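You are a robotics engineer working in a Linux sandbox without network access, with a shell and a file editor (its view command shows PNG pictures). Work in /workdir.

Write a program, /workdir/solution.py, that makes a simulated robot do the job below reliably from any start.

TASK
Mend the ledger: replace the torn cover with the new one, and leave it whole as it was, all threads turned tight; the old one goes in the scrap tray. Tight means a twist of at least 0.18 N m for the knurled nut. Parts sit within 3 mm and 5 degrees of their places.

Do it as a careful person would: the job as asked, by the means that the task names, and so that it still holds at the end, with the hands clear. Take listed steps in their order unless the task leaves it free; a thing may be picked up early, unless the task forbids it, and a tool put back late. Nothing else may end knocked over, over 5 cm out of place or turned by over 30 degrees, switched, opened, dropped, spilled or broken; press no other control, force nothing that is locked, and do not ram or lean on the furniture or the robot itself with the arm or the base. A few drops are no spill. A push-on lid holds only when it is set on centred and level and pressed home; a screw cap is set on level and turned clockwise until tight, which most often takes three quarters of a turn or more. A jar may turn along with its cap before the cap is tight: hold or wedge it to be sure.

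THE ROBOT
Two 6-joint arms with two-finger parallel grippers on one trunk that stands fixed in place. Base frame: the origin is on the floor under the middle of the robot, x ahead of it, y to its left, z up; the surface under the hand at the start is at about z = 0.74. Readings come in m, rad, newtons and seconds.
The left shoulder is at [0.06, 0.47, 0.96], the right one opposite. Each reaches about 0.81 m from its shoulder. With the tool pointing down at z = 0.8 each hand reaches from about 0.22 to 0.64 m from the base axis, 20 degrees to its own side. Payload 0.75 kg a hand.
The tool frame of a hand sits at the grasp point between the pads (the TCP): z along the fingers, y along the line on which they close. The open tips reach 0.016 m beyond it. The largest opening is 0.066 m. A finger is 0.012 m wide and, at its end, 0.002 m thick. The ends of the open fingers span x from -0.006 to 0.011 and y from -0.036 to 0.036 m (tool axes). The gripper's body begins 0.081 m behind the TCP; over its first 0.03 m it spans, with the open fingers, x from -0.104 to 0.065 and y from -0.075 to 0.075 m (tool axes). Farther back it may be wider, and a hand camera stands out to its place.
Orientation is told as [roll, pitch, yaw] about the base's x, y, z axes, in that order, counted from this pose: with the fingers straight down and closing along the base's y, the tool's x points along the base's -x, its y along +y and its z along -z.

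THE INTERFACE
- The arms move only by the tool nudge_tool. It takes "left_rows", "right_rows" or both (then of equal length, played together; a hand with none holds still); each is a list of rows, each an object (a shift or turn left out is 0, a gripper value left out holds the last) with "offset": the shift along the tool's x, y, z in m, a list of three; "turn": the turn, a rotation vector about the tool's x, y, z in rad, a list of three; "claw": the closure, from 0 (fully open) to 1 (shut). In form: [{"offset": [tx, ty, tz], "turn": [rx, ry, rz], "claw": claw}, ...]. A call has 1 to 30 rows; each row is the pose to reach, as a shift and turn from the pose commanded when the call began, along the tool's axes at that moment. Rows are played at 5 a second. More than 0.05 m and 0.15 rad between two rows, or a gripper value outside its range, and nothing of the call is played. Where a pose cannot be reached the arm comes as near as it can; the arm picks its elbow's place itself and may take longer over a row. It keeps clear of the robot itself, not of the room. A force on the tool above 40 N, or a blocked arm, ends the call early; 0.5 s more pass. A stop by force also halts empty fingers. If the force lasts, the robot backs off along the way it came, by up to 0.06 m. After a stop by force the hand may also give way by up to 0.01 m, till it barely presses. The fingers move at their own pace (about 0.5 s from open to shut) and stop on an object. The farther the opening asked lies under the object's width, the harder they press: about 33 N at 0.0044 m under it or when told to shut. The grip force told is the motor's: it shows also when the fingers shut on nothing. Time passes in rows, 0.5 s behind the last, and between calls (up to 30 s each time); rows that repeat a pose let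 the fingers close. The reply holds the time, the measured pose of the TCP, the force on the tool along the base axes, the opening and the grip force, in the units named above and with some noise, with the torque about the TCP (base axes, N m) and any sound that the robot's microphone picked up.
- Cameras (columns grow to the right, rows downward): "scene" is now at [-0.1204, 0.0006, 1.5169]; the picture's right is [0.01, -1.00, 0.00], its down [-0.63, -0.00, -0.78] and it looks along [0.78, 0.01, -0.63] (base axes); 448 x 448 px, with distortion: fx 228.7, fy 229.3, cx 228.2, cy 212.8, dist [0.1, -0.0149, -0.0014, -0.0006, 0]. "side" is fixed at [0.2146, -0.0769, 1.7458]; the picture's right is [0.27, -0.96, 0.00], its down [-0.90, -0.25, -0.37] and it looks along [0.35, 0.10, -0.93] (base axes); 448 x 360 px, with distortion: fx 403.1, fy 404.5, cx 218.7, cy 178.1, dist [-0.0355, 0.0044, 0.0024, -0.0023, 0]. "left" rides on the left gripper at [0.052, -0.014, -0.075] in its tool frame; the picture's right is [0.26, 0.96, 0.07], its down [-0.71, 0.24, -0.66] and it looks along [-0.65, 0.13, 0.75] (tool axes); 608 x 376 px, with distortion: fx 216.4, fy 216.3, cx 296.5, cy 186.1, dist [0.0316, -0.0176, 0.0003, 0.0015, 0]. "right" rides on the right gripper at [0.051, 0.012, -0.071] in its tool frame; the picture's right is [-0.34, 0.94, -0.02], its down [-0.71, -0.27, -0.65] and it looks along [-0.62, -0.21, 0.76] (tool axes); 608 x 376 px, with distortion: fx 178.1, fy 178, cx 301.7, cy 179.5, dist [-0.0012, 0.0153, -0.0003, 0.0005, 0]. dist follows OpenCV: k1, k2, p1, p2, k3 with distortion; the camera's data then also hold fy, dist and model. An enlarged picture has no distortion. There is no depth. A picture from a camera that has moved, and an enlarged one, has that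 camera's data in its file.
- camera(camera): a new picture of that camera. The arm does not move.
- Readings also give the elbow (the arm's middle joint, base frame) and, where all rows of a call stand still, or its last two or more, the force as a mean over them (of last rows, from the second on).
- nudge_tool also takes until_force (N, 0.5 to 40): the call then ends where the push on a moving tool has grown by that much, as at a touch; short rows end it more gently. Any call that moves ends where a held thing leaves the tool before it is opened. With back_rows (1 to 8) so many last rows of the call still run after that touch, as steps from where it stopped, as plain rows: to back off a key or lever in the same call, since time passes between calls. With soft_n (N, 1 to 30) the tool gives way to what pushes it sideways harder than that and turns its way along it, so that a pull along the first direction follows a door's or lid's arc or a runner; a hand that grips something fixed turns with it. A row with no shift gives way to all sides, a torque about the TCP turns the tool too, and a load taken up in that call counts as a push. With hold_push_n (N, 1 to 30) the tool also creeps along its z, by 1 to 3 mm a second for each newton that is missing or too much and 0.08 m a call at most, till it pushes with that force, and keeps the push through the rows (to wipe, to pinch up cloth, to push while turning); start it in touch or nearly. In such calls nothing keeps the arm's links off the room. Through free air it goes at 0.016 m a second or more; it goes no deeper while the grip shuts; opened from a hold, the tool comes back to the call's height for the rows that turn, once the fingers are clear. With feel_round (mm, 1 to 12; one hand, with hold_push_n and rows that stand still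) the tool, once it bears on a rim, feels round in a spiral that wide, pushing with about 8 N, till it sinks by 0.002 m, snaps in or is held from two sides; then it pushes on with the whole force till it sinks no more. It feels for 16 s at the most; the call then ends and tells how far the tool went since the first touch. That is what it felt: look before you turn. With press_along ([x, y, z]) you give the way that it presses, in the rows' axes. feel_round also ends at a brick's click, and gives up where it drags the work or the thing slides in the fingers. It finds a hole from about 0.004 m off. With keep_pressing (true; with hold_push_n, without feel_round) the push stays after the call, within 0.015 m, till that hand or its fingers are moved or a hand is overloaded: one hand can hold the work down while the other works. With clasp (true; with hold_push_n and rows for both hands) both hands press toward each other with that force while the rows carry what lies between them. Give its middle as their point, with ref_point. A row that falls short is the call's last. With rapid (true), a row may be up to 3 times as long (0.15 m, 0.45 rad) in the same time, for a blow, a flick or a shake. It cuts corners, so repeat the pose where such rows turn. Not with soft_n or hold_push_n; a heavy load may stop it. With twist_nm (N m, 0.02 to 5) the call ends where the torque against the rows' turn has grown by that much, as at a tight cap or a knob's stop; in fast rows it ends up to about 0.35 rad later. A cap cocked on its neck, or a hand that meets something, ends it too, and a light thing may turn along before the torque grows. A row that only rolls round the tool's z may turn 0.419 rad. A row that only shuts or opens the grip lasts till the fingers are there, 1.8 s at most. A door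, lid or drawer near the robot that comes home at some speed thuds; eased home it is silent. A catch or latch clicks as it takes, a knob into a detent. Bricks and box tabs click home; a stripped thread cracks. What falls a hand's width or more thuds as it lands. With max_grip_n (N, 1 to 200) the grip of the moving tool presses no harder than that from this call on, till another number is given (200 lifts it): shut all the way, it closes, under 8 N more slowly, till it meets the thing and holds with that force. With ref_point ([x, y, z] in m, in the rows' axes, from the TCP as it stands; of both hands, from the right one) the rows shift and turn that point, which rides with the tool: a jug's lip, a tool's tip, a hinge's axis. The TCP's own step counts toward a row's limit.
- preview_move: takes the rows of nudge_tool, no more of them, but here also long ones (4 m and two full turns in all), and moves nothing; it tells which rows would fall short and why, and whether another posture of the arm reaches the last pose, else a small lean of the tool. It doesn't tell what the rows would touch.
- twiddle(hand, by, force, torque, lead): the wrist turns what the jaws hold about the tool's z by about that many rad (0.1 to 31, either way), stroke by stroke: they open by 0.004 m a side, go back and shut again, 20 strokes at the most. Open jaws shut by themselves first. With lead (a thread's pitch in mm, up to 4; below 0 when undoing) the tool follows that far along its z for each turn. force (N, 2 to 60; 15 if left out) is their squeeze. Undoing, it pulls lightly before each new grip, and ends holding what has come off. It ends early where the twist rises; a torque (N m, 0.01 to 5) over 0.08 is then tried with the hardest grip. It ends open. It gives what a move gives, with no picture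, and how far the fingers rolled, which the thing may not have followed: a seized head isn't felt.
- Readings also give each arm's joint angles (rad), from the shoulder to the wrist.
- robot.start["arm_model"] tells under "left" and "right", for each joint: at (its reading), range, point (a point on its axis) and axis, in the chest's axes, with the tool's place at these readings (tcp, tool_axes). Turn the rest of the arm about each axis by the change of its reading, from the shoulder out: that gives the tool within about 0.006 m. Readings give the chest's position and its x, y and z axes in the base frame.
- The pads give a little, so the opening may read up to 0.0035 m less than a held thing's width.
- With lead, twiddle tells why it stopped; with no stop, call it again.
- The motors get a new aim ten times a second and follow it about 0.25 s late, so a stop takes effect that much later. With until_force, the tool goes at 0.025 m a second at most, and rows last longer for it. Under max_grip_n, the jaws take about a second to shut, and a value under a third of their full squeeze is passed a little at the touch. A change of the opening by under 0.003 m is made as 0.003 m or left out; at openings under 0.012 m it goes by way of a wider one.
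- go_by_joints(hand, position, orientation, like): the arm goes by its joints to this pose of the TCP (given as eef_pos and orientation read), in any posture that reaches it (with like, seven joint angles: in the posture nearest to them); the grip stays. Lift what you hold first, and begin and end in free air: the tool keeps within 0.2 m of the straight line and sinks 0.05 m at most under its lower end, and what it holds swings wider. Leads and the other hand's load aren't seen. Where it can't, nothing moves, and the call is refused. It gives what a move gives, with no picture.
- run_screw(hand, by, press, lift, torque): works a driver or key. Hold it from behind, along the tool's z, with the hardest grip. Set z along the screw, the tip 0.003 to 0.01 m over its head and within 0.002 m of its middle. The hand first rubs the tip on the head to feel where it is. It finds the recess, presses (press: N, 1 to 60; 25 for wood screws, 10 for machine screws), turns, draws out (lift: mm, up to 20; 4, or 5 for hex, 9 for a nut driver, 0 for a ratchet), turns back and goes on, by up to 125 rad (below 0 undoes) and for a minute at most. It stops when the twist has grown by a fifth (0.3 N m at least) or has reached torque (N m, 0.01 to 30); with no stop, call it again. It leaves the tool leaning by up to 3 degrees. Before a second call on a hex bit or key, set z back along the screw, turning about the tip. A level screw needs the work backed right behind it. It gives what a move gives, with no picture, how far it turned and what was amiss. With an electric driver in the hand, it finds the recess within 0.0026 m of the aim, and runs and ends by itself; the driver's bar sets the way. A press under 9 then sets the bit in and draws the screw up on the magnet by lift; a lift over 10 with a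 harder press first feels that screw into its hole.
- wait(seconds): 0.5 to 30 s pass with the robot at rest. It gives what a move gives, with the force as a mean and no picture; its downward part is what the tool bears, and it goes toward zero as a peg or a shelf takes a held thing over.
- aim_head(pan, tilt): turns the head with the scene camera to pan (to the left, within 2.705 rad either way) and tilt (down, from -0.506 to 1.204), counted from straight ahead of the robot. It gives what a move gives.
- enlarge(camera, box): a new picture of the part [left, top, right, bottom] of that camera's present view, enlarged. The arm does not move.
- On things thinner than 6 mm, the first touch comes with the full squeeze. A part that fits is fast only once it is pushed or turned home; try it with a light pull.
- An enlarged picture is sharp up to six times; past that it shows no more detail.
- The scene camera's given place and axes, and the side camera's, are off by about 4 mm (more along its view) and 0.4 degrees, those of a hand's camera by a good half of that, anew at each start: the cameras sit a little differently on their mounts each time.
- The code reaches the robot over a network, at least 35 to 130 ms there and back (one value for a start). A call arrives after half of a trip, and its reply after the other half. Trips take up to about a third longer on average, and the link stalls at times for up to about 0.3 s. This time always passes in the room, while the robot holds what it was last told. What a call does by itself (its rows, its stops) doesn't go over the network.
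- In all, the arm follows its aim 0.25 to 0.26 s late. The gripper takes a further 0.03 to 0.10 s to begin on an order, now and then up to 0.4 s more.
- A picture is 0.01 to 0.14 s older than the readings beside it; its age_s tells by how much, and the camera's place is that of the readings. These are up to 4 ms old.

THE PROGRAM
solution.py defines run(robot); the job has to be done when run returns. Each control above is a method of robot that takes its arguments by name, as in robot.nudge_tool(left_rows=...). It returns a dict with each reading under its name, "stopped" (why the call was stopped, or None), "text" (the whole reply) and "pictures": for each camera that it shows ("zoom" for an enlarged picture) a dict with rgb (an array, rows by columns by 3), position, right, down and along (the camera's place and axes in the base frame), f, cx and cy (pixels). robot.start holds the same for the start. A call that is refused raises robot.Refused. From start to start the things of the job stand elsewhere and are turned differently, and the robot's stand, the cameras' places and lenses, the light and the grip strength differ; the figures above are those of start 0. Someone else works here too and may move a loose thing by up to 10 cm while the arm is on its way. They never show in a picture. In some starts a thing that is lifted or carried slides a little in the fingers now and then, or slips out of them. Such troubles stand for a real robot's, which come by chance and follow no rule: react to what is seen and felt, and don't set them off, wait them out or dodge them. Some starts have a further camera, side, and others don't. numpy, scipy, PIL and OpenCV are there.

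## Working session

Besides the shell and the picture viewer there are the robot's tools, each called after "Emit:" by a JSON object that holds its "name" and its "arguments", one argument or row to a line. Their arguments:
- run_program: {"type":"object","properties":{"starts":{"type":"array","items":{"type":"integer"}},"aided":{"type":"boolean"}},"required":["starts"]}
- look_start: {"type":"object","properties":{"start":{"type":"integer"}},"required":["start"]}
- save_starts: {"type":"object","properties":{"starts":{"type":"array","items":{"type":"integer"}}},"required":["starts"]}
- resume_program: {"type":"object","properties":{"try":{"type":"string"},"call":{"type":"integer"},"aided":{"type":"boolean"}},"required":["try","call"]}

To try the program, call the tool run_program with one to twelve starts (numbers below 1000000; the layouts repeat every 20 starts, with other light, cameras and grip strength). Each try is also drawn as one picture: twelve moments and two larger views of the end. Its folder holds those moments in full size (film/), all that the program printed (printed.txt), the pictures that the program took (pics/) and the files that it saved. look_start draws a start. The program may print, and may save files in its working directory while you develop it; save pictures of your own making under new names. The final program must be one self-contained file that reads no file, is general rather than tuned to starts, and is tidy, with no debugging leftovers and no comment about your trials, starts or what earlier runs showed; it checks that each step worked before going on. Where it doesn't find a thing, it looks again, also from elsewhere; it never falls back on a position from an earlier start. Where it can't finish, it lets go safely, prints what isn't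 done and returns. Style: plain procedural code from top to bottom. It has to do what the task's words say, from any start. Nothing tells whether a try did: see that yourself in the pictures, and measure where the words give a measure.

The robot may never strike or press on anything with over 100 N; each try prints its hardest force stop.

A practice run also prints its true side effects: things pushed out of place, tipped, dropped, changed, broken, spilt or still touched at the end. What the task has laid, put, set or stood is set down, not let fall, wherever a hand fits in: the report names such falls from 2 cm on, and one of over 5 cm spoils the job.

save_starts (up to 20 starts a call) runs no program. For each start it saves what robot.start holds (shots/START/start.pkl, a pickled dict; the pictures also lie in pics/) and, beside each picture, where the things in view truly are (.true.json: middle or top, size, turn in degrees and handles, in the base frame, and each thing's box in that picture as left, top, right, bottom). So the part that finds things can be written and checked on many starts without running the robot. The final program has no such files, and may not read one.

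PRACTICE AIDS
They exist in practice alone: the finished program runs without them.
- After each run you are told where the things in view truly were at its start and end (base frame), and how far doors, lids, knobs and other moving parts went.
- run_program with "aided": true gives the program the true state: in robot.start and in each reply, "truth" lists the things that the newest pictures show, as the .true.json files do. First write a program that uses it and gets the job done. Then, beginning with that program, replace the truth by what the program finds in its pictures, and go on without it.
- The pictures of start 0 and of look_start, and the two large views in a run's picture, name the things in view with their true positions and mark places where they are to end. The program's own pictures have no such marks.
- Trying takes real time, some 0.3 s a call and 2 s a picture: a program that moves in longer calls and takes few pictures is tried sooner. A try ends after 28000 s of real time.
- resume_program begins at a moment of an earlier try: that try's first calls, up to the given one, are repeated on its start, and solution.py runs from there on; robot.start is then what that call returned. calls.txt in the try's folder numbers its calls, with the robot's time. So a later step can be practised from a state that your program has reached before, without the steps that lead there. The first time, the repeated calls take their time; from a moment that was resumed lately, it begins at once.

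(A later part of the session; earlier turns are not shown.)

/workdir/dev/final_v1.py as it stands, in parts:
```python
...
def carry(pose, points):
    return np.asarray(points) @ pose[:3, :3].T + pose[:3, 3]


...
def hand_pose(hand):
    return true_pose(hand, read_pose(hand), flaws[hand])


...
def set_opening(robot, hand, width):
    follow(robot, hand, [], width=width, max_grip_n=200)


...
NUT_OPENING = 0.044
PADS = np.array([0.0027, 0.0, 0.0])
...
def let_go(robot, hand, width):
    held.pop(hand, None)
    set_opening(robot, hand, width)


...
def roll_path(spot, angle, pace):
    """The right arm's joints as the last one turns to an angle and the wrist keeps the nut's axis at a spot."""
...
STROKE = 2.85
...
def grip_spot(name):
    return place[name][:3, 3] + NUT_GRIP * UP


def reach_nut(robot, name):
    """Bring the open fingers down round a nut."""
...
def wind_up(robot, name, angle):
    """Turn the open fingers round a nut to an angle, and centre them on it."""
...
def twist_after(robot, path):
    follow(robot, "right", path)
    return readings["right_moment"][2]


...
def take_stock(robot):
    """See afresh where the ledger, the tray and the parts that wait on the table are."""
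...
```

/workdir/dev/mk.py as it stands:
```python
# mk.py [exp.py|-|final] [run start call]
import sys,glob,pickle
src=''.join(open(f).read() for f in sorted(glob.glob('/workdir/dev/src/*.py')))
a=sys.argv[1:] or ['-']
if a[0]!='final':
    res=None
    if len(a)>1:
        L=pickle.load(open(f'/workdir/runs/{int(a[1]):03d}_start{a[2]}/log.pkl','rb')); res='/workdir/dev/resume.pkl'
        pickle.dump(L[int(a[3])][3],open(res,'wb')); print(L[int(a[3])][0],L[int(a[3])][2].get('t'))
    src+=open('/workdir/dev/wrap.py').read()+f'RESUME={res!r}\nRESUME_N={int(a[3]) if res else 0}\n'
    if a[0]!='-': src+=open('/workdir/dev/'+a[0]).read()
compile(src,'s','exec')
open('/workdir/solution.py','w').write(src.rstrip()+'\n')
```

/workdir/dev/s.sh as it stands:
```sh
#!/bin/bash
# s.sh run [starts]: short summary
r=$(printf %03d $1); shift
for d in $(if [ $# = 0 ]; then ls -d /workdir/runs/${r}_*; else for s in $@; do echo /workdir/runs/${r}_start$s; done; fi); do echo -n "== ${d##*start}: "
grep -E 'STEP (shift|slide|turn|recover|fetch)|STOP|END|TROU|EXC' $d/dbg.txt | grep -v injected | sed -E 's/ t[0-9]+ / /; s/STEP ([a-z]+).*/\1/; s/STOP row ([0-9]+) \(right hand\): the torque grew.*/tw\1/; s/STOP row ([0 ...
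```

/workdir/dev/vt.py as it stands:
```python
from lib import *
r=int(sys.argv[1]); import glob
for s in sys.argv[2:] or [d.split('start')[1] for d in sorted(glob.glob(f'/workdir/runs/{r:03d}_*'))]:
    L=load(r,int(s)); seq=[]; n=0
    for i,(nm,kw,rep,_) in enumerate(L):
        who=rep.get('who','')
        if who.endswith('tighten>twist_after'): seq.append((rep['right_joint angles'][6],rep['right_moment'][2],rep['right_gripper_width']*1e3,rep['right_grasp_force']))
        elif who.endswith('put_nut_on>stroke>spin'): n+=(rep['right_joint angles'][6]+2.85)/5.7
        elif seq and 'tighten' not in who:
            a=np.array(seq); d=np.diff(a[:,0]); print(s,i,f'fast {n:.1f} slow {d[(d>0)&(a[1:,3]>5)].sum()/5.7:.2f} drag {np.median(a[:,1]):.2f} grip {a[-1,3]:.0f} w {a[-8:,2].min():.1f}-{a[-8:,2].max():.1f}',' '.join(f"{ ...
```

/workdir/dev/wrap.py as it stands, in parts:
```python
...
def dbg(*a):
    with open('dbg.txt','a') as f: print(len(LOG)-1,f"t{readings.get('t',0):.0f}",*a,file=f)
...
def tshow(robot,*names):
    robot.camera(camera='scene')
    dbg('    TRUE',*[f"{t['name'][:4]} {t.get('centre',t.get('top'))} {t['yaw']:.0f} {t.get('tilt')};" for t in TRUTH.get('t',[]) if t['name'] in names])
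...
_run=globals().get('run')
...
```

```bash
cd /workdir/dev && cat src/j_nuts.py
```

```text
# ---------------------------------------------------------------- the nuts

STROKE = 2.85
LEAD = 0.001
TIGHT = 0.2
FIRM = 0.32
TIP = {"nut0": "tip0", "nut1": "tip1"}
undone = {"nut0": 0, "nut1": 0}


def note_off(name):
    """Count a nut as a loose thing, and its post's tip as part of the ledger."""
    if name in book:
        book[book.index(name)] = TIP[name]
        place[TIP[name]] = place["ledger"] @ on_ledger(name)


def note_on(name):
    book[book.index(TIP[name])] = name
    del place[TIP[name]]


def grip_spot(name):
    return place[name][:3, 3] + NUT_GRIP * UP


def reach_nut(robot, name):
    """Bring the open fingers down round a nut."""
    set_opening(robot, "right", NUT_OPENING)
    move_over(robot, "right", facing("right", grip_spot(name) + 0.035 * UP))
    if name in book:
        look(robot, "right", book, enough=0.4)
    see_brass(robot, name, 0.004)
    pose = facing("right", grip_spot(name))
    glide(robot, "right", at(z=0.02) @ pose, at(z=0.003) @ pose, pace=0.008)
    settle(robot, "right", pose @ at(*-PADS), 0.0008)


def wind_up(robot, name, angle):
    """Turn the open fingers round a nut to an angle, and centre them on it."""
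    if tilt_of(hand_pose("right") @ DOWN) > 0.08:
        reach_nut(robot, name)
    spin(robot, grip_spot(name), angle, width=NUT_OPENING, max_grip_n=200)
    see_brass(robot, name)
    now = hand_pose("right")
    settle(robot, "right", at(*grip_spot(name) - carry(now, PADS)) @ now, 0.0013)


def thread_left(name):
    return place[name][2, 3] - (place["ledger"] @ on_ledger(name))[2, 3]


def advance(name, angle):
    """Reckon with a nut's way along its thread as it is turned on by an angle."""
    left = thread_left(name)
    place[name] = at(z=np.clip(-LEAD * angle / (2 * np.pi), -left, THREAD_START - left)) @ place[name]


def stroke(robot, name, way, anchor, **options):
    """Give a nut most of a turn, on (1) or off (-1), leaning toward the anchor so that the ledger doesn't wander."""
    wind_up(robot, name, -way * STROKE)
    advance(name, 2 * way * STROKE)
    pull = np.clip(0.3 * (anchor - grip_spot(name)), -0.001, 0.001) * (1, 1, 0)
    stopped = spin(robot, grip_spot(name) + pull, way * STROKE, width=0, **options)
    check_grip("right", name)
    return stopped


def is_fast(robot, name):
    """Try the gripped nut with a light pull, and ease off again if its thread holds it."""
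    low = hand_pose("right")
    for _ in range(2):
        creep(robot, "right", at(z=0.008) @ low)
    check_grip("right", name)
    if miss_of("right", low)[2] < -0.0045:
        return False
    creep(robot, "right", low)
    return True


def unscrew(robot, name):
    """Undo a nut and lift it off its post."""
    reach_nut(robot, name)
    anchor = grip_spot(name)
    for _ in range(12):
        stroke(robot, name, -1, anchor)
        undone[name] += 1
        if undone[name] >= 8:
            see_brass(robot, name, 0.002)
            note_grip("right", name)
            if not is_fast(robot, name):
                note_off(name)
                glide(robot, "right", raised(hand_pose("right")), pace=0.008)
                spin(robot, place[name][:3, 3], 0)
                return
            del held["right"]
    raise Trouble(f"the {LABELS[name]} doesn't come off")


def take_nut_off(robot, name):
    """Undo a nut and lay it on the table, out of the way."""
    take_stock(robot)
    if draw_near(robot, name) or name in in_doubt and not recover_nut(robot, name):
        return False
    if name not in book:
        return True
    unscrew(robot, name)
    lay_aside(robot, "right")
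    return False


def set_nut_on(robot, name):
    """Fetch a nut, gauge its height on the spine, set it over the plain tip of its post and start it."""
    post = TIP[name]
    outlook = 0.058 * UP + 0.007 * unit((place[post][:3, 3] - SHOULDER["right"]) * (1, 1, 0))
    reach_nut(robot, name)
    grip(robot, "right", name)
    for _ in range(5):
        move_over(robot, "right", nut_over(place[post][:3, 3] + outlook))
        see_brass(robot, post, 0.004)
        beside = place[post][:3, 3] - 0.4 * on_ledger(post)[0, 3] * place["ledger"][:3, 0]
        glide(robot, "right", nut_over(beside + 0.02 * UP))
        touch_down(robot, "right", nut_over(beside))
        place[name] = at(*place[name][:2, 3], beside[2])
        note_grip("right", name)
        glide(robot, "right", nut_over(beside + 0.02 * UP), nut_over(place[post][:3, 3] + outlook), pace=0.01)
        see_brass(robot, name, 0.002)
        note_grip("right", name)
        see_brass(robot, post)
        seat = nut_over(place[post][:3, 3] + THREAD_START * UP)
        glide(robot, "right", at(z=0.03) @ seat, at(z=0.01) @ seat, pace=0.008)
        settle(robot, "right", at(z=0.008) @ seat)
        circle_down(robot, seat, 0.0045, 0.0015, 0.003)
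        creep(robot, "right", at(z=-0.002) @ hand_pose("right"))
        if miss_of("right", seat)[2] > -0.003:
            follow(robot, "right", roll_path(place[name][:3, 3], 2.0, 0.12), push=-2 * UP)
            if is_fast(robot, name):
                let_go(robot, "right", NUT_OPENING)
                place[name] = place[post] @ at(z=THREAD_START)
                note_on(name)
                return
    raise Trouble(f"the {LABELS[name]} doesn't go on its post")


def twist_after(robot, path):
    follow(robot, "right", path)
    return readings["right_moment"][2]


def tighten(robot, name):
    """One stroke in short steps with the hardest grip; tells whether the twist, less the wrist's drag, got tight."""
    wind_up(robot, name, -STROKE)
    drags = [twist_after(robot, [joints]) for joints in roll_path(grip_spot(name), 0.25 - STROKE, 0.06)]
    set_opening(robot, "right", 0)
    path, twists = roll_path(carry(hand_pose("right"), PADS), STROKE, 0.06), []
    while path:
        count = 3 if len(twists) > 2 and max(twists[-3:]) < 0.1 else 1
        twists.append(twist_after(robot, path[:count]) - np.mean(drags))
        check_grip("right", name)
        advance(name, 0.06 * count)
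        del path[:count]
        if np.clip(np.subtract(twists[-8:], TIGHT), 0, 0.1).sum() > 0.15:
            if np.mean(twists[-2:]) < FIRM:
                follow(robot, "right", path[:2])
            let_go(robot, "right", NUT_OPENING)
            return True
        if twists[-1] < 0.08:
            drags.append(readings["right_moment"][2])
    return False


def put_nut_on(robot, name):
    """Spin a nut most of the way on with a light grip, and tighten it."""
    take_stock(robot)
    if draw_near(robot, name) or name in in_doubt and not recover_nut(robot, name):
        return False
    if name not in book:
        set_nut_on(robot, name)
        reach_nut(robot, name)
        anchor = grip_spot(name)
        for _ in range(4):
            if stroke(robot, name, 1, anchor, twist_nm=0.14, max_grip_n=14):
                break
    reach_nut(robot, name)
    for _ in range(8):
        if tighten(robot, name):
            see_brass(robot, name)
            if thread_left(name) > 0.002:
                raise Trouble(f"the {LABELS[name]} binds before it is down")
            return True
    raise Trouble(f"the {LABELS[name]} doesn't get tight")
```

```bash
cd /workdir/dev && cat src/l_job.py; cat wrap.py
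```

```text
# ---------------------------------------------------------------- the job

def take_stock(robot):
    """See afresh where the ledger, the tray and the parts that wait on the table are."""
    overview(robot)
    find_ledger(robot)
    find_tray(robot)
    if "new" not in book:
        find(robot, {"new": at()}, book, rise=0.001, lean=0)
        if gap_to("ledger", place["ledger"], footprint("new", place["new"])).min() < -0.004:
            place.update({name: tipped(place["ledger"], 0.024) @ on_ledger(name) for name in book})
    for name in ("nut0", "nut1"):
        if name not in book:
            find_nut(name)
            if not lies_handy(name):
                in_doubt.add(name)


def put_ledger_back(robot):
    """Return the ledger to where it lay, if the work has taken it away from there."""
    take_stock(robot)
    off = inv(table["home"] @ at(*COVER_MIDDLE)) @ place["ledger"] @ at(*COVER_MIDDLE)
    if norm(off[:2, 3]) < 0.025 and abs(yaw_of(off)) < 0.25:
        return True
    shift_ledger(robot, table["home"])
    return False


# Each step looks first, acts if need be, and tells whether its part of the job is done.
STEPS = [("finding the ledger and the new cover", ready_right), ("finding the scrap tray", ready_left),
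         ("making room", make_room),
         ("taking the first nut off", take_nut_off, "nut0"), ("taking the second nut off", take_nut_off, "nut1"),
         ("scrapping the torn cover", scrap_torn_cover), ("fitting the new cover", fit_new_cover),
         ("screwing the first nut tight", put_nut_on, "nut0"), ("screwing the second nut tight", put_nut_on, "nut1"),
         ("putting the ledger back in its place", put_ledger_back)]


def regain(robot, keep=None):
    """After a mishap, lay down what is still held, except for one thing, and draw the empty hands back."""
    for hand in SHOULDER:
        if hand in held and has_grip(hand, held[hand][0]):
            withdraw(robot, hand)
            travel(robot, hand, hand_pose(hand))
            if held[hand][0] == keep:
                continue
            lay_aside(robot, hand)
        let_go(robot, hand, SPINE_OPENING)
        if hand_pose(hand)[2, 3] < table["height"] + 0.15:
            glide(robot, hand, hand_pose(hand) @ at(z=-0.04), pace=0.01)
    return True


def attempt(robot, step, *arguments):
    try:
        return step(robot, *arguments)
    except (Trouble, robot.Refused, ValueError, cv2.error) as trouble:
        print(f"Setback: {trouble}")
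        return None


def run(robot):
    readings.update(robot.start)
    command.update({hand: read_pose(hand) for hand in SHOULDER})
    for number, (_, step, *arguments) in enumerate(STEPS):
        for _ in range(16):
            done = attempt(robot, step, *arguments)
            if done:
                break
            if done is None:
                in_doubt.update(arguments)
                if not attempt(robot, regain, "torn"):
                    attempt(robot, regain, "torn")
        else:
            print("Not done: " + ", ".join(label for label, *_ in STEPS[number:]))
            break
    attempt(robot, regain)
    held.clear()
    attempt(robot, regain)

# ================= dev wrapper
import pickle as _pk, copy as _cp, traceback as _tb, time as _tm, os as _os, sys as _sys
np.set_printoptions(precision=4,suppress=True,linewidth=200)
LOG=[]; TRUTH={}
def dbg(*a):
    with open('dbg.txt','a') as f: print(len(LOG)-1,f"t{readings.get('t',0):.0f}",*a,file=f)
def _state():
    G=globals()
    return _cp.deepcopy({k:G[k] for k in('place','size','flaws','command','book','held','undone','in_doubt') if k in G}|{'table':{k:v for k,v in table.items() if k in('height','scene fix','home')}})
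class _Proxy:
    def __init__(s,r): s._r=r; s.start=r.start; s.Refused=r.Refused
    def __getattr__(s,n):
        def f(**kw):
            LOG[-1][3]=_state()
            r=getattr(s._r,n)(**kw)
            r['who']='>'.join(f.name for f in _tb.extract_stack() if f.name in _NAMES); LOG.append([n,kw,dict(r),None]); del r['who']
            if r.get('truth'): TRUTH['t']=r['truth']
            if r.get('stopped'): dbg('STOP',r['stopped'].replace('; the commanded pose is now the measured one','.')[11:])
            x={k:v for k,v in r.items() if not k.startswith(('left','right','chest','head','stop')) and k not in('text','pictures','truth','t','stopped')}
            if x and n not in('camera','enlarge'): dbg('EXTRA',x)
            return r
        return f
def _draw(view,names,places):
    im=np.clip(np.exp(view['tone'])-15,0,255).astype(np.uint8).copy()
    e=expected_edges(view,names,places)
    if len(e['point']):
        g,f=match_edges(view,e,3)
        for p,gg,ff in zip(pixels(view,e['point']),g/edge_noise(e),f):
            cv2.circle(im,tuple((p*16).astype(int)),14,(0,255,0) if ff and abs(gg)<2.2 else (0,120,255) if ff else (255,0,255),-1,cv2.LINE_AA,4)
    return im
_fit=fit
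def fit(views,names,ways,places,start=0.0):
    r=_fit(views,names,ways,places,start); who=_sys._getframe(1).f_code.co_name
    if who not in('sightings','best_fit') and views[0] is not table.get('view'): _rep(views,names,places,r)
    return r
_bf=best_fit
def best_fit(view,names,ways,*a):
    r=_bf(view,names,ways,*a); _rep([view],names,place,(*r,99)); return r
def _rep(views,names,places,r):
    if True:
        n=list(names)[0]; d=inv(places[n])@r[0][n]
        dbg('  fit',n+'+'*(len(names)>1),f'{r[1]:.2f} {r[2]:.0f} d',(d[:3,3]*1e3).round(1),np.degrees(turn_of(d)).round(1),'->',(r[0][n][:3,3]*1e3).round(1),round(np.degrees(yaw_of(r[0][n])),1),round(np.degrees(tilt_of(r[0][n])),1))
        _os.makedirs('fits',exist_ok=True); cv2.imwrite(f'fits/{len(LOG)-1:04d}_{n}.jpg',np.hstack([_draw(v,names,r[0]) for v in views])[...,::-1])
    return r
def tnut(c):
    t=min([t for t in TRUTH.get('t',[]) if t['name']=='knurled nut'],key=lambda t:norm(np.array(t['centre'])-c),default={'centre':[0,0,0]}); return np.array(t['centre']),t.get('tilt')
_np=nut_pose
def nut_pose(views,name,middle):
    P,s=_np(views,name,middle); dbg('POSE',name,carry(P,NUT_MIDDLE),round(np.degrees(tilt_of(P))),round(s,2),'true',*tnut(middle)); return P,s
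_solve=solve_flaws
def solve_flaws(hand,seen,groups):
    m=_solve(hand,seen,groups); dbg('cal',hand,np.round([s['share'] for s in seen],2),np.round(m,2),'\n    ',(flaws[hand]/FLAW_SPREAD).round(1),size['new'][0].round(4)); return m
def rshow(h,tag='',goal=None):
    r=readings; H=hand_pose(h)
    dbg(tag,(H[:3,3]*1e3).round(1),'' if goal is None else f'miss {(miss_of(h,goal)[:3]*1e3).round(1)} {np.degrees(miss_of(h,goal)[3:]).round(1)}','q6',r[h+'_joint angles'][6],'F',r[h+'_ft_force'],'M',r[h+'_moment'],'w',r[h+'_gripper_width'],r[h+'_grasp_force'])
def tshow(robot,*names):
    robot.camera(camera='scene')
    dbg('    TRUE',*[f"{t['name'][:4]} {t.get('centre',t.get('top'))} {t['yaw']:.0f} {t.get('tilt')};" for t in TRUTH.get('t',[]) if t['name'] in names])
_NAMES={k for k,v in globals().items() if callable(v) and not k.startswith('_')}-{'run','act','play','follow'}
def _traced(f):
    def g(robot,*a,**k):
        dbg('STEP',f.__name__,*[x for x in a if isinstance(x,(int,str))],*[f'{(x[:2,3]*1e3).round()} {np.degrees(yaw_of(x)):.0f}' for x in a if isinstance(x,np.ndarray) and x.ndim==2],*[x for x in a if isinstance(x,tuple) and len(x)==2])
        return f(robot,*a,**k)
    return g
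for _n in ('shift_ledger','slide_new_cover','tighten','turn_nut_up','recover_nut','fetch_torn_cover'):
    if _n in globals(): globals()[_n]=_traced(globals()[_n])
STEPS[:]=[(s[0],_traced(s[1]),*s[2:]) for s in STEPS]
Trouble.__init__=lambda s,m: dbg('TROUBLE',m,'>'.join(f.name for f in _tb.extract_stack() if f.name in _NAMES))
_run=globals().get('run')
def print(*a,**k):
    if 'file' in k or not str(a[0]).startswith('Setback'): __import__('builtins').print(*a,**k)
def run(robot):
    LOG.extend([['old',{},{},None] for _ in range(RESUME_N)]); LOG.append(['start',{},robot.start,None]); readings.update(robot.start); t0=_tm.time()
    if RESUME:
        st=_pk.load(open(RESUME,'rb'))
        for k,v in st.items():
            g=globals()[k]
            if isinstance(g,list): g[:]=v
            else: g.update(v)
        for c in ('left','right','scene'): snap(_Proxy(robot),c)
    try: (globals().get('experiment') or _run)(_Proxy(robot))
    except Exception as e: dbg('EXC',repr(e),[(f.name,f.line[:60]) for f in _tb.extract_tb(e.__traceback__)[-4:]]); print(repr(e))
    dbg('END real',round(_tm.time()-t0),'cpu',round(_tm.process_time()))
    for e in LOG:
        for p in (e[2].get('pictures') or {}).values(): p['rgb']=cv2.imencode('.png',p['rgb'])[1]
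    _pk.dump(LOG,open('log.pkl','wb'))
```

View /workdir/runs/054_start201/film.png

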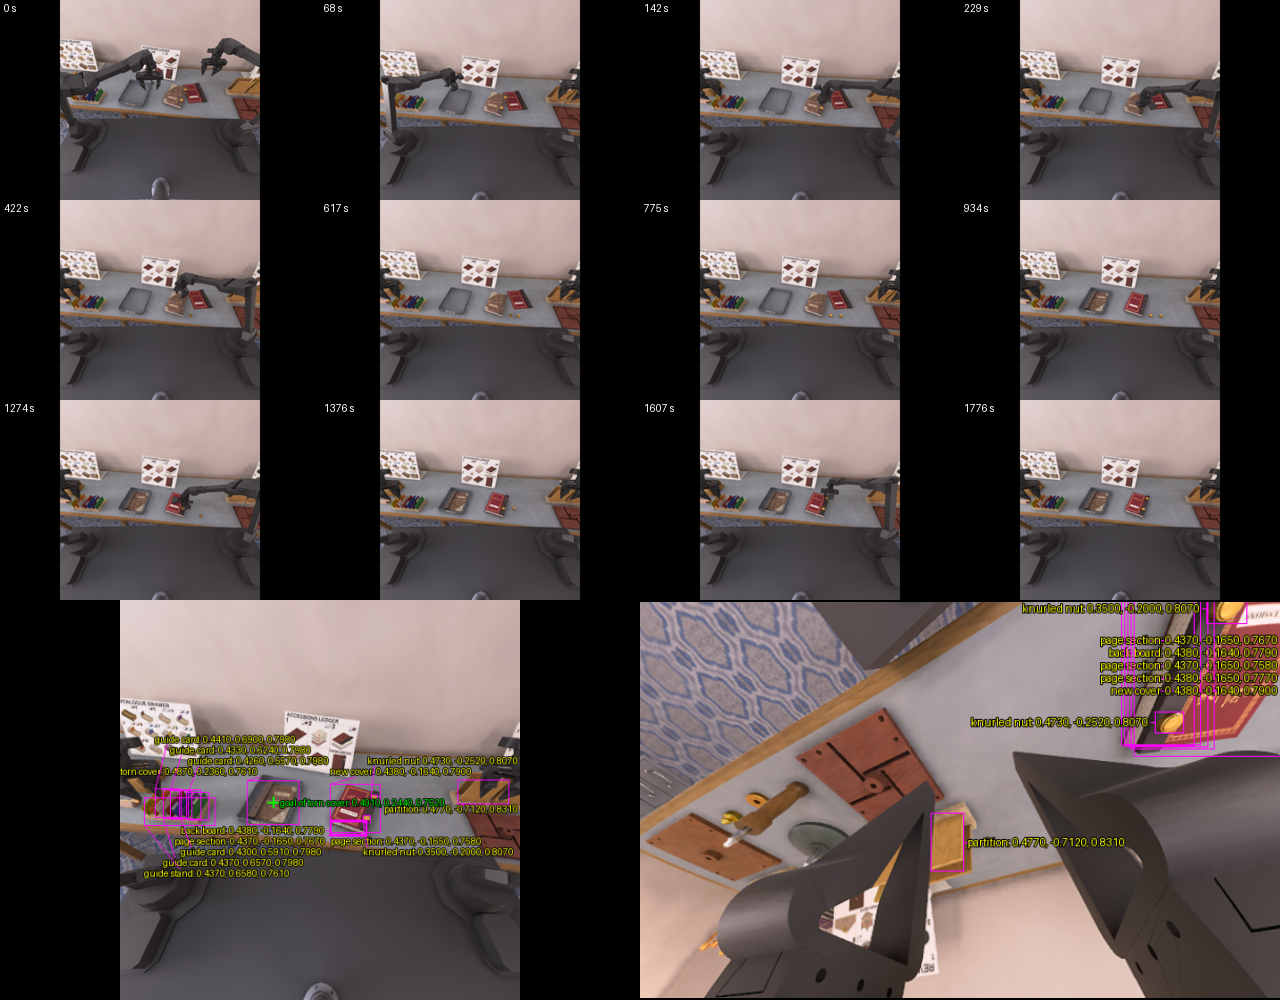

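```bash
cd /workdir/runs; ls 054_start200/pics | wc -l; ls 054_start200/pics | head -8; cd /workdir/dev; cat src/jj_fallen.py; cat d.sh; cat v.py
```

```text
538
000_left.json
000_left.png
000_right.json
000_right.png
000_scene.json
000_scene.png
000_side.json
000_side.png


# ---------------------------------------------------------------- a nut that may have fallen

# Points on the outside of the open fingers, the gripper's body and its camera, in the tool's frame.
HAND_HULL = np.vstack([block(-0.008, 0.013, -0.027, 0.027, 0.012, 0),
                       block(-0.013, 0.018, -0.045, 0.045, -0.005, -0.02),
                       block(-0.016, 0.021, -0.062, 0.062, -0.03, -0.04),
                       block(-0.11, -0.09, -0.04, 0.04, -0.075, -0.1),
                       block(0.04, 0.08, -0.025, 0.04, -0.05, -0.09)])
LEAN = 0.65
in_doubt = set()


def brass_flux(view, point):
    """A patch of a view round a point, whose sum over a figure tells how much of its outline has brass inside."""
    yellow = cv2.GaussianBlur(view["tone"] @ np.float32([0.1, 0.9, -1]), (0, 0), 2)
    slopes = np.array(np.gradient(yellow))
    down, across = slopes * view["clear"] / (np.hypot(*slopes) + 0.015)
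    return cv2.getRectSubPix(-np.gradient(down)[0] - np.gradient(across)[1], (361, 361), pixels(view, point).tolist())


def match_figure(view, flux, corners, point):
    """How well the figure of some corners matches near its expected place, and the sight line on which it does."""
    ring = cv2.convexHull(np.int32(16 * (pixels(view, corners) - pixels(view, point) + 100)))
    figure = cv2.fillConvexPoly(np.zeros((201, 201), np.float32), ring, 1, shift=4)
    _, best, _, spot = cv2.minMaxLoc(cv2.matchTemplate(flux, figure, cv2.TM_CCORR))
    sight = (pixels(view, point) + spot - 80 - view["middle"]) / view["focal"]
    return 16 * best / cv2.arcLength(ring, True), unit(view["pose"][:3, :3] @ (*sight, 1))


def hole_contrast(views, pose):
    """How much darker than all round it the middle of a nut's underside would be in this pose, where that shows."""
    spots = np.array([(x, y, 0) for x in np.linspace(-0.002, 0.002, 9) for y in np.linspace(-0.002, 0.002, 9)])
    contrasts = []
    for view in views:
        if unit(pose[:3, 3] - view["pose"][:3, 3]) @ pose[:3, 2] > 0.17:
            inner, outer = (sample(view["tone"][..., 1], pixels(view, carry(pose, spots[:, None] + drum(radius, 0, 0))))
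                            for radius in (0.0018, 0.0055))
            contrasts.append((np.percentile(outer, 10, axis=1) - np.median(inner, 1)).max())
    return np.median(contrasts) if contrasts else 0.12


def nut_pose(views, name, middle):
    """The pose, however turned, at which a nut's outline shows best in all views, and how well."""
    fluxes = [brass_flux(view, middle) for view in views]
    found = []
    for k, tilt in enumerate(np.arccos(np.linspace(1, -1, 300))):
        turn = about(z=2.4 * k) @ about(y=tilt)
        corners = corners_of([name], {name: at(*middle) @ turn @ at(*-NUT_MIDDLE)})
        scores, sights = zip(*(match_figure(view, flux, corners, middle) for view, flux in zip(views, fluxes)))
        found.append((np.mean(scores) + 0.04 * (np.sin(tilt) < 0.01), turn, sights))
    score, turn, sights = max(found, key=lambda entry: entry[0])
    flats = [np.eye(3) - np.outer(sight, sight) for sight in sights]
    middle = np.linalg.solve(sum(flats), sum(flat @ view["pose"][:3, 3] for flat, view in zip(flats, views)))
    sides = [at(*middle) @ turn @ about(x=flip) @ at(*-NUT_MIDDLE) for flip in (0, np.pi)]
    return max(sides, key=lambda side: hole_contrast(views, side)), score


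def inspect_nut(robot, name):
    """Look at a nut from three sides and tell its pose, or None if it isn't there."""
    middle, views = carry(place[name], NUT_MIDDLE), []
    set_opening(robot, "right", FULL_OPENING)
    poses = [raised(facing("right", middle)) @ about(z=roll) @ at(x=0.09) for roll in np.linspace(-1.6, 1.6, 9)]
    rooms = [mapped("headroom", carry(pose, HAND_HULL)).min() for pose in poses]
    poses = [pose for pose, room in zip(poses, rooms) if room >= min(0.04, sorted(rooms)[-5])]
    for pose in (poses[0], poses[len(poses) // 2], poses[-1]):
        move_over(robot, "right", within_reach("right", pose))
        act(robot.wait, seconds=0.5)
        views.append(snap(robot, "right", middle + drum(0.04, 0, 0)))
    rough, _ = nut_pose(views, name, middle)
    if norm(rough[:3, 3] - middle) > 0.04:
        return None
    pose, score = nut_pose(views, name, carry(rough, NUT_MIDDLE))
    return pose if score > 0.42 else None


def best_stance(name, middle, lean, cost):
    """The hand's pose round a nut's middle, turned any way and leaning up to so far, that has room and costs least."""
    found = []
    for roll in np.linspace(-2.8, 2.8, 57):
        for share in np.linspace(0, 1, 6):
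            pose = facing("right", middle) @ about(z=roll) @ about(y=share * lean) @ at(*-PADS) @ at(z=-0.012)
            hull = carry(pose, HAND_HULL)
            ground = height_under(hull, set(place) - {name}) + 0.2 * (mapped("headroom", hull) < 0.015)
            lack = np.maximum(np.r_[ground - hull[:, 2], overreach("right", raised(pose, 0.14))], 0).sum()
            _, _, elbow, swing, wrist, _ = joints_for("right", pose)
            awkward = 0.3 * (wrist < 0.3 or abs(swing) > 2.2) + 10 * max(elbow - 2.48, 0)
            found.append((30 * lack + awkward + 0.02 * abs(roll) + cost(pose), pose))
    return min(found, key=lambda entry: entry[0])[1]


def turn_nut_up(robot, name):
    """Grip a nut across its rim and set it on the open table, turned so far toward upright that it tips on."""
    axis = place[name][:3, 2]
    pose = best_stance(name, carry(place[name], NUT_MIDDLE), LEAN,
                       lambda pose: 5 * abs(pose[:3, 1] @ axis) + tilt_of(DOWN @ inv(pose) @ place[name]))
    set_opening(robot, "right", NUT_OPENING)
    move_over(robot, "right", at(z=0.04) @ pose)
    glide(robot, "right", at(z=0.02) @ pose, at(z=0.003) @ pose, pace=0.008)
    settle(robot, "right", pose)
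    grip(robot, "right", name)
    glide(robot, "right", raised(pose, 0.14), pace=0.008)
    spot = spare_spot("right", name)[:3, 3]
    pose = best_stance(name, spot + 0.012 * UP, -LEAN, lambda pose: tilt_of(pose @ held["right"][1]))
    travel(robot, "right", raised(pose, 0.14))
    set_down(robot, "right", pose)


def lies_handy(name):
    """Tells whether the right hand can come straight down round a loose nut, or no spot would be better."""
    spot = place[name][:3, 3]
    gap = min(gap_to(other, pose, spot) for other, pose, _ in neighbours(name))
    roomy = gap > 0.033 and mapped("headroom", spot) > 0.05 and reach_of("right", spot) < NUT_REACH + 0.012
    return roomy or norm((spare_spot("right", name) - place[name])[:2, 3]) < 0.015


def recover_nut(robot, name):
    """Tells whether a nut sits on its post or stands upright on the open table; if not, works toward that."""
    pose = inspect_nut(robot, name)
    note_off(name)
    if pose is None:
        return False
    upright, spot = tilt_of(pose) < 0.25, pose[:3, 3]
    place[name] = at(*spot) if upright else pose
    if upright and TIP[name] in book and norm((spot - place[TIP[name]][:3, 3])[:2]) < 0.008:
        note_on(name)
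    elif not upright or not lies_handy(name):
        turn_nut_up(robot, name)
        return False
    in_doubt.discard(name)
    return True
#!/bin/bash
# d.sh run start first last : condensed dbg
awk -v a=$3 -v b=$4 '$1>=a && $1<=b' /workdir/runs/$(printf %03d $1)_start$2/dbg.txt | awk '{k=$1" "$3" "$4; if(k!=p && last!="") print last; p=k; last=$0} END{print last}' | sed -E 's/ t[0-9]+ +/ /; s/\[ +/[/g; s/ +/ /g' | cut -c1-150
# v.py run start first last : print calls
from lib import *
r,s,a,b=map(int,sys.argv[1:5]); L=load(r,s); pat=sys.argv[5] if len(sys.argv)>5 else ''
import re
last={}
for i in range(a,min(b+1,len(L))):
    n,kw,rep,_=L[i]
    if n=='old': continue
    restore(L,i); who=rep.get('who','')
    h='left' if 'left_rows' in kw or kw.get('hand')=='left' else 'right'
    if n in('nudge_tool','go_by_joints') and re.search(pat,who):
        H=hand_pose(h)
        print(i,'>'.join(who.split('>')[-2:]),h[0],(H[:3,3]*1e3).round(1),'F',np.round(rep[h+'_ft_force']).astype(int),'Mz',rep[h+'_moment'][2],'w',round(rep[h+'_gripper_width']*1e3,1),'STOP' if rep['stopped'] else '')
    k=0; out=[]
    for t in rep.get('truth') or []:
        if t['name'] in('back board','new cover','torn cover','knurled nut') or (t['name']=='scrap tray' and 'top' in t):
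            c=np.r_[np.array(t.get('centre',t.get('top')))*1e3,0 if 'nut' in t['name'] else t['yaw'],t.get('tilt') or 0]
            if not any(abs(c-o).max()<2.5 for o in last.get(t['name'],[])):
                last[t['name']]=(last.get(t['name'],[])+[c])[-3 if 'nut' in t['name'] else -1:]; out.append(f"{t['name'][:4]} {c.round().astype(int)}")
    if out: print('   ',i,'TRUE',*out)
```

```bash
cd /workdir/dev
cat > exp_break.py <<'E'
def breakaway(robot,name):
    take_stock(robot); reach_nut(robot,name)
    wind_up(robot,name,STROKE)
    drags=[twist_after(robot,[j]) for j in roll_path(grip_spot(name),STROKE-0.5,0.05)]
    set_opening(robot,'right',0)
    tw=[twist_after(robot,[j]) for j in roll_path(carry(hand_pose('right'),PADS),STROKE-2.0,0.04)]
    dbg('BREAK',name,'drag',np.round(np.array(drags)*100).astype(int),'twist',np.round(np.array(tw)*100).astype(int))
    let_go(robot,'right',NUT_OPENING)
def experiment(robot):
    _run(robot)
    tshow(robot,'knurled nut','back board','new cover')
    for name in ('nut0','nut1'): breakaway(robot,name)
    take_stock(robot)
E
python mk.py exp_break.py
```

```text
(no output)
```

Emit:
{"name": "run_program", "arguments": {
  "starts": [200,201,209],
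  "aided": true
}}

```text
start 200: the program ran to its end; ended at 1300 s after 945 calls; force stops 0; side effects: none; picture: runs/055_start200/film.png
truly, at the start (base frame, m): back board middle [0.547, -0.125, 0.772], turned -79.0 degrees; page section middle [0.547, -0.127, 0.751], turned -79.0 degrees; page section middle [0.547, -0.127, 0.76], turned -79.0 degrees; page section middle [0.547, -0.126, 0.77], turned -79.0 degrees; new cover middle [0.577, -0.276, 0.748], turned -85.0 degrees; knurled nut middle [0.495, -0.201, 0.801], turned -79.0 degrees; knurled nut middle [0.623, -0.177, 0.802], turned -144.0 degrees; torn cover middle [0.547, -0.125, 0.783], turned -79.0 degrees; scrap tray top [0.544, 0.266, 0.743], turned -95.0 degrees; scrap tray middle [0.544, 0.266, 0.756], turned -95.0 degrees
truly, at the end (base frame, m): back board middle [0.549, -0.126, 0.769], turned -79.0 degrees; page section middle [0.549, -0.128, 0.749], turned -79.0 degrees; page section middle [0.549, -0.128, 0.758], turned -80.0 degrees; page section middle [0.548, -0.127, 0.767], turned -79.0 degrees; new cover middle [0.549, -0.126, 0.781], turned -79.0 degrees; knurled nut middle [0.497, -0.204, 0.797], turned -31.0 degrees; knurled nut middle [0.625, -0.179, 0.797], turned -165.0 degrees; torn cover middle [0.536, 0.252, 0.752], turned 85.0 degrees; scrap tray top [0.545, 0.266, 0.743], turned -95.0 degrees; guide card middle [0.465, 0.54, 0.795], turned -90.0 degrees; guide card middle [0.465, 0.577, 0.795], turned -90.0 degrees; guide card middle [0.465, 0.615, 0.795], turned -90.0 degrees; guide card middle [0.465, 0.652, 0.795], turned -90.0 degrees; guide card middle [0.465, 0.69, 0.795], turned -90.0 degrees; guide stand middle [0.465,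 0.654, 0.753], turned -90.0 degrees; guide card middle [0.465, 0.727, 0.795], turned -90.0 degrees
Trouble("the work lies beyond the right hand's reach")

start 201: the program ran to its end; ended at 1475 s after 1078 calls; force stops 0; side effects: none; picture: runs/055_start201/film.png
truly, at the start (base frame, m): back board middle [0.448, -0.148, 0.781], turned -113.0 degrees; page section middle [0.448, -0.15, 0.76], turned -113.0 degrees; page section middle [0.448, -0.15, 0.77], turned -113.0 degrees; page section middle [0.448, -0.149, 0.779], turned -113.0 degrees; new cover middle [0.499, -0.337, 0.757], turned -84.0 degrees; knurled nut middle [0.361, -0.184, 0.812], turned -163.0 degrees; knurled nut middle [0.483, -0.236, 0.813], turned 130.0 degrees; torn cover middle [0.448, -0.148, 0.793], turned -113.0 degrees; scrap tray top [0.491, 0.244, 0.752], turned -102.0 degrees; scrap tray middle [0.491, 0.244, 0.766], turned -102.0 degrees; partition middle [0.477, -0.712, 0.831], turned -96.0 degrees; partition middle [0.523, -0.718, 0.831], turned -96.0 degrees
truly, at the end (base frame, m): back board middle [0.435, -0.16, 0.779], turned -114.0 degrees; page section middle [0.434, -0.161, 0.758], turned -114.0 degrees; page section middle [0.434, -0.161, 0.767], turned -114.0 degrees; page section middle [0.434, -0.161, 0.777], turned -114.0 degrees; new cover middle [0.434, -0.16, 0.79], turned -114.0 degrees; knurled nut middle [0.346, -0.194, 0.807], turned -140.0 degrees; knurled nut middle [0.468, -0.248, 0.807], turned 146.0 degrees; torn cover middle [0.493, 0.236, 0.761], turned 78.0 degrees; scrap tray top [0.491, 0.244, 0.752], turned -102.0 degrees; guide card middle [0.426, 0.557, 0.798], turned -96.0 degrees; guide card middle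 [0.43, 0.591, 0.798], turned -96.0 degrees; guide card middle [0.433, 0.624, 0.798], turned -96.0 degrees; guide card middle [0.437, 0.657, 0.798], turned -96.0 degrees; guide card middle [0.441, 0.69, 0.798], turned -96.0 degrees; partition middle [0.477, -0.712, 0.831], turned -96.0 degrees; guide stand middle [0.437, 0.658, 0.761], turned -96.0 degrees

start 209: the program ran to its end; ended at 1302 s after 990 calls; force stops 0; side effects: none; picture: runs/055_start209/film.png
truly, at the start (base frame, m): back board middle [0.47, -0.127, 0.763], turned -96.0 degrees; page section middle [0.47, -0.128, 0.744], turned -96.0 degrees; page section middle [0.47, -0.128, 0.753], turned -96.0 degrees; page section middle [0.47, -0.128, 0.761], turned -96.0 degrees; new cover middle [0.445, -0.33, 0.743], turned -79.0 degrees; knurled nut middle [0.403, -0.183, 0.789], turned -96.0 degrees; knurled nut middle [0.525, -0.195, 0.789], turned -96.0 degrees; torn cover middle [0.47, -0.127, 0.774], turned -96.0 degrees; scrap tray top [0.535, 0.224, 0.739], turned -70.0 degrees; scrap tray middle [0.535, 0.224, 0.752], turned -70.0 degrees
truly, at the end (base frame, m): back board middle [0.464, -0.14, 0.763], turned -102.0 degrees; page section middle [0.463, -0.141, 0.744], turned -102.0 degrees; page section middle [0.463, -0.141, 0.753], turned -102.0 degrees; page section middle [0.463, -0.141, 0.762], turned -103.0 degrees; new cover middle [0.463, -0.14, 0.774], turned -102.0 degrees; knurled nut middle [0.391, -0.188, 0.789], turned -170.0 degrees; knurled nut middle [0.511, -0.214, 0.789], turned 118.0 degrees; torn cover middle [0.535, 0.222, 0.747], turned 110.0 degrees; scrap tray top [0.535, 0.224, 0.739], turned -70.0 degrees; guide card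 middle [0.412, 0.599, 0.793], turned -89.0 degrees; guide card middle [0.412, 0.638, 0.793], turned -89.0 degrees; guide card middle [0.411, 0.677, 0.793], turned -89.0 degrees; guide card middle [0.41, 0.716, 0.793], turned -89.0 degrees; guide card middle [0.409, 0.755, 0.793], turned -89.0 degrees; guide stand middle [0.41, 0.716, 0.749], turned -89.0 degrees; grooved shelf middle [0.45, -0.712, 0.754], turned -98.0 degrees
```

```bash
cd /workdir/dev; python mk.py final; cmp /workdir/solution.py final_v1.py; ./s.sh 55; grep -h -A1 BREAK /workdir/runs/055_*/dbg.txt | grep -v fit | sed -E 's/ +/ /g'; python vt.py 55
```

```text
== 200: 95 slide|118 shift|828 shift|945 TROUBLE the work lies beyond the right hand's reach reach_nut>move_over|945 EXC Trouble("the work lies beyond the right hand's reach") [('experiment', "for name in ('nut0','nut1'): breakaway(robot,name)"), ('breakaway', 'take_stock(robot); reach_nut(robot,name)'), ('reach|945 END real 1624 cpu 102|
== 201: 90 slide|1078 END real 1766 cpu 72|
== 209: 990 END real 1528 cpu 48|
931 t1285 BREAK nut0 drag [-13 -8 -12 -6 -13 -9 -14 -8 -12 -9 -12] twist [-18 -25 -37 -36 -24 -24 -20 -22 -20 -20 -16 -20 -18 -18 -10 -14 -14 -16 -16 -11 -12 -14 -16 -13 -11 -12 -13 -20 -13 -8 -21 -11 -14 -18 -15 -14 -11 -19]
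--
993 t1387 BREAK nut0 drag [-14 -12 -2 -15 -9 -4 -9 -5 -12 -16 -10] twist [-30 -32 -26 -26 -21 -16 -18 -7 -17 -21 -24 -19 -22 -20 -16 -6 -18 -18 -17 -17 -14 -14 -23 -8 -7 -19 -8 -15 -22 -8 -11 -12 -7 -7 -9 -17 -12 -10]
--
1068 t1466 BREAK nut1 drag [-17 -8 -15 -5 -15 -9 -15 -3 -10 -16 -18] twist [-37 -36 -21 -19 -47 -53 -40 -47 -49 -47 -43 -37 -36 -32 -32 -30 -29 -18 -24 -23 -17 -25 -23 -14 -13 -18 -8 -12 -14 -12 -11 -7 -15 -11 -19 -8 -14 -12]
--
904 t1220 BREAK nut0 drag [ -7 -4 -9 -16 -6 -14 -6 -4 -4 -6 -8] twist [-17 -32 -35 -24 -17 -15 -17 -18 -14 -10 -14 -12 -20 -10 -12 -8 -14 -6 -9 -6 -9 -9 -8 -11 -6 -10 -18 -21 -16 -19 -17 -10 -7 -6 -17 -17 -4 -8]
--
980 t1294 BREAK nut1 drag [-12 -8 -13 -8 -7 -3 -11 -13 -9 -7 -5] twist [-29 -26 -23 -25 -43 -44 -48 -47 -38 -38 -34 -22 -33 -29 -30 -31 -17 -18 -21 -22 -11 -12 -12 -12 -17 -9 -10 -15 -13 -8 -15 -14 -10 -10 -8 -8 -16 -9]
200 632 fast 4.0 slow 2.13 drag 0.14 grip 33 w 27.1-27.2 17 13 10 19 17 9 +13 +20 +24 +20 +28 43 35 52
200 818 fast 4.0 slow 2.17 drag 0.13 grip 33 w 26.9-27.0 15 9 9 15 21 12 +15 +18 +16 +14 +13 +20 +41 57
201 661 fast 4.0 slow 3.36 drag 0.16 grip 32 w 27.4-27.9 +17 +19 +11 +11 +13 +8 +22 +18 +30 26 21 34 44 43
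201 905 fast 4.0 slow 3.39 drag 0.14 grip 33 w 27.9-28.1 +18 +21 +13 +10 +8 +13 +11 +12 +12 +9 +18 +37 42 41
209 608 fast 4.0 slow 2.48 drag 0.14 grip 33 w 25.2-25.4 +13 +17 +14 +5 +15 +8 +6 +11 +13 +21 +25 42 36 40
209 814 fast 4.0 slow 2.57 drag 0.12 grip 33 w 25.0-25.0 +8 +8 +11 +6 +9 +8 +6 +16 +7 +11 +24 39 35 52
```

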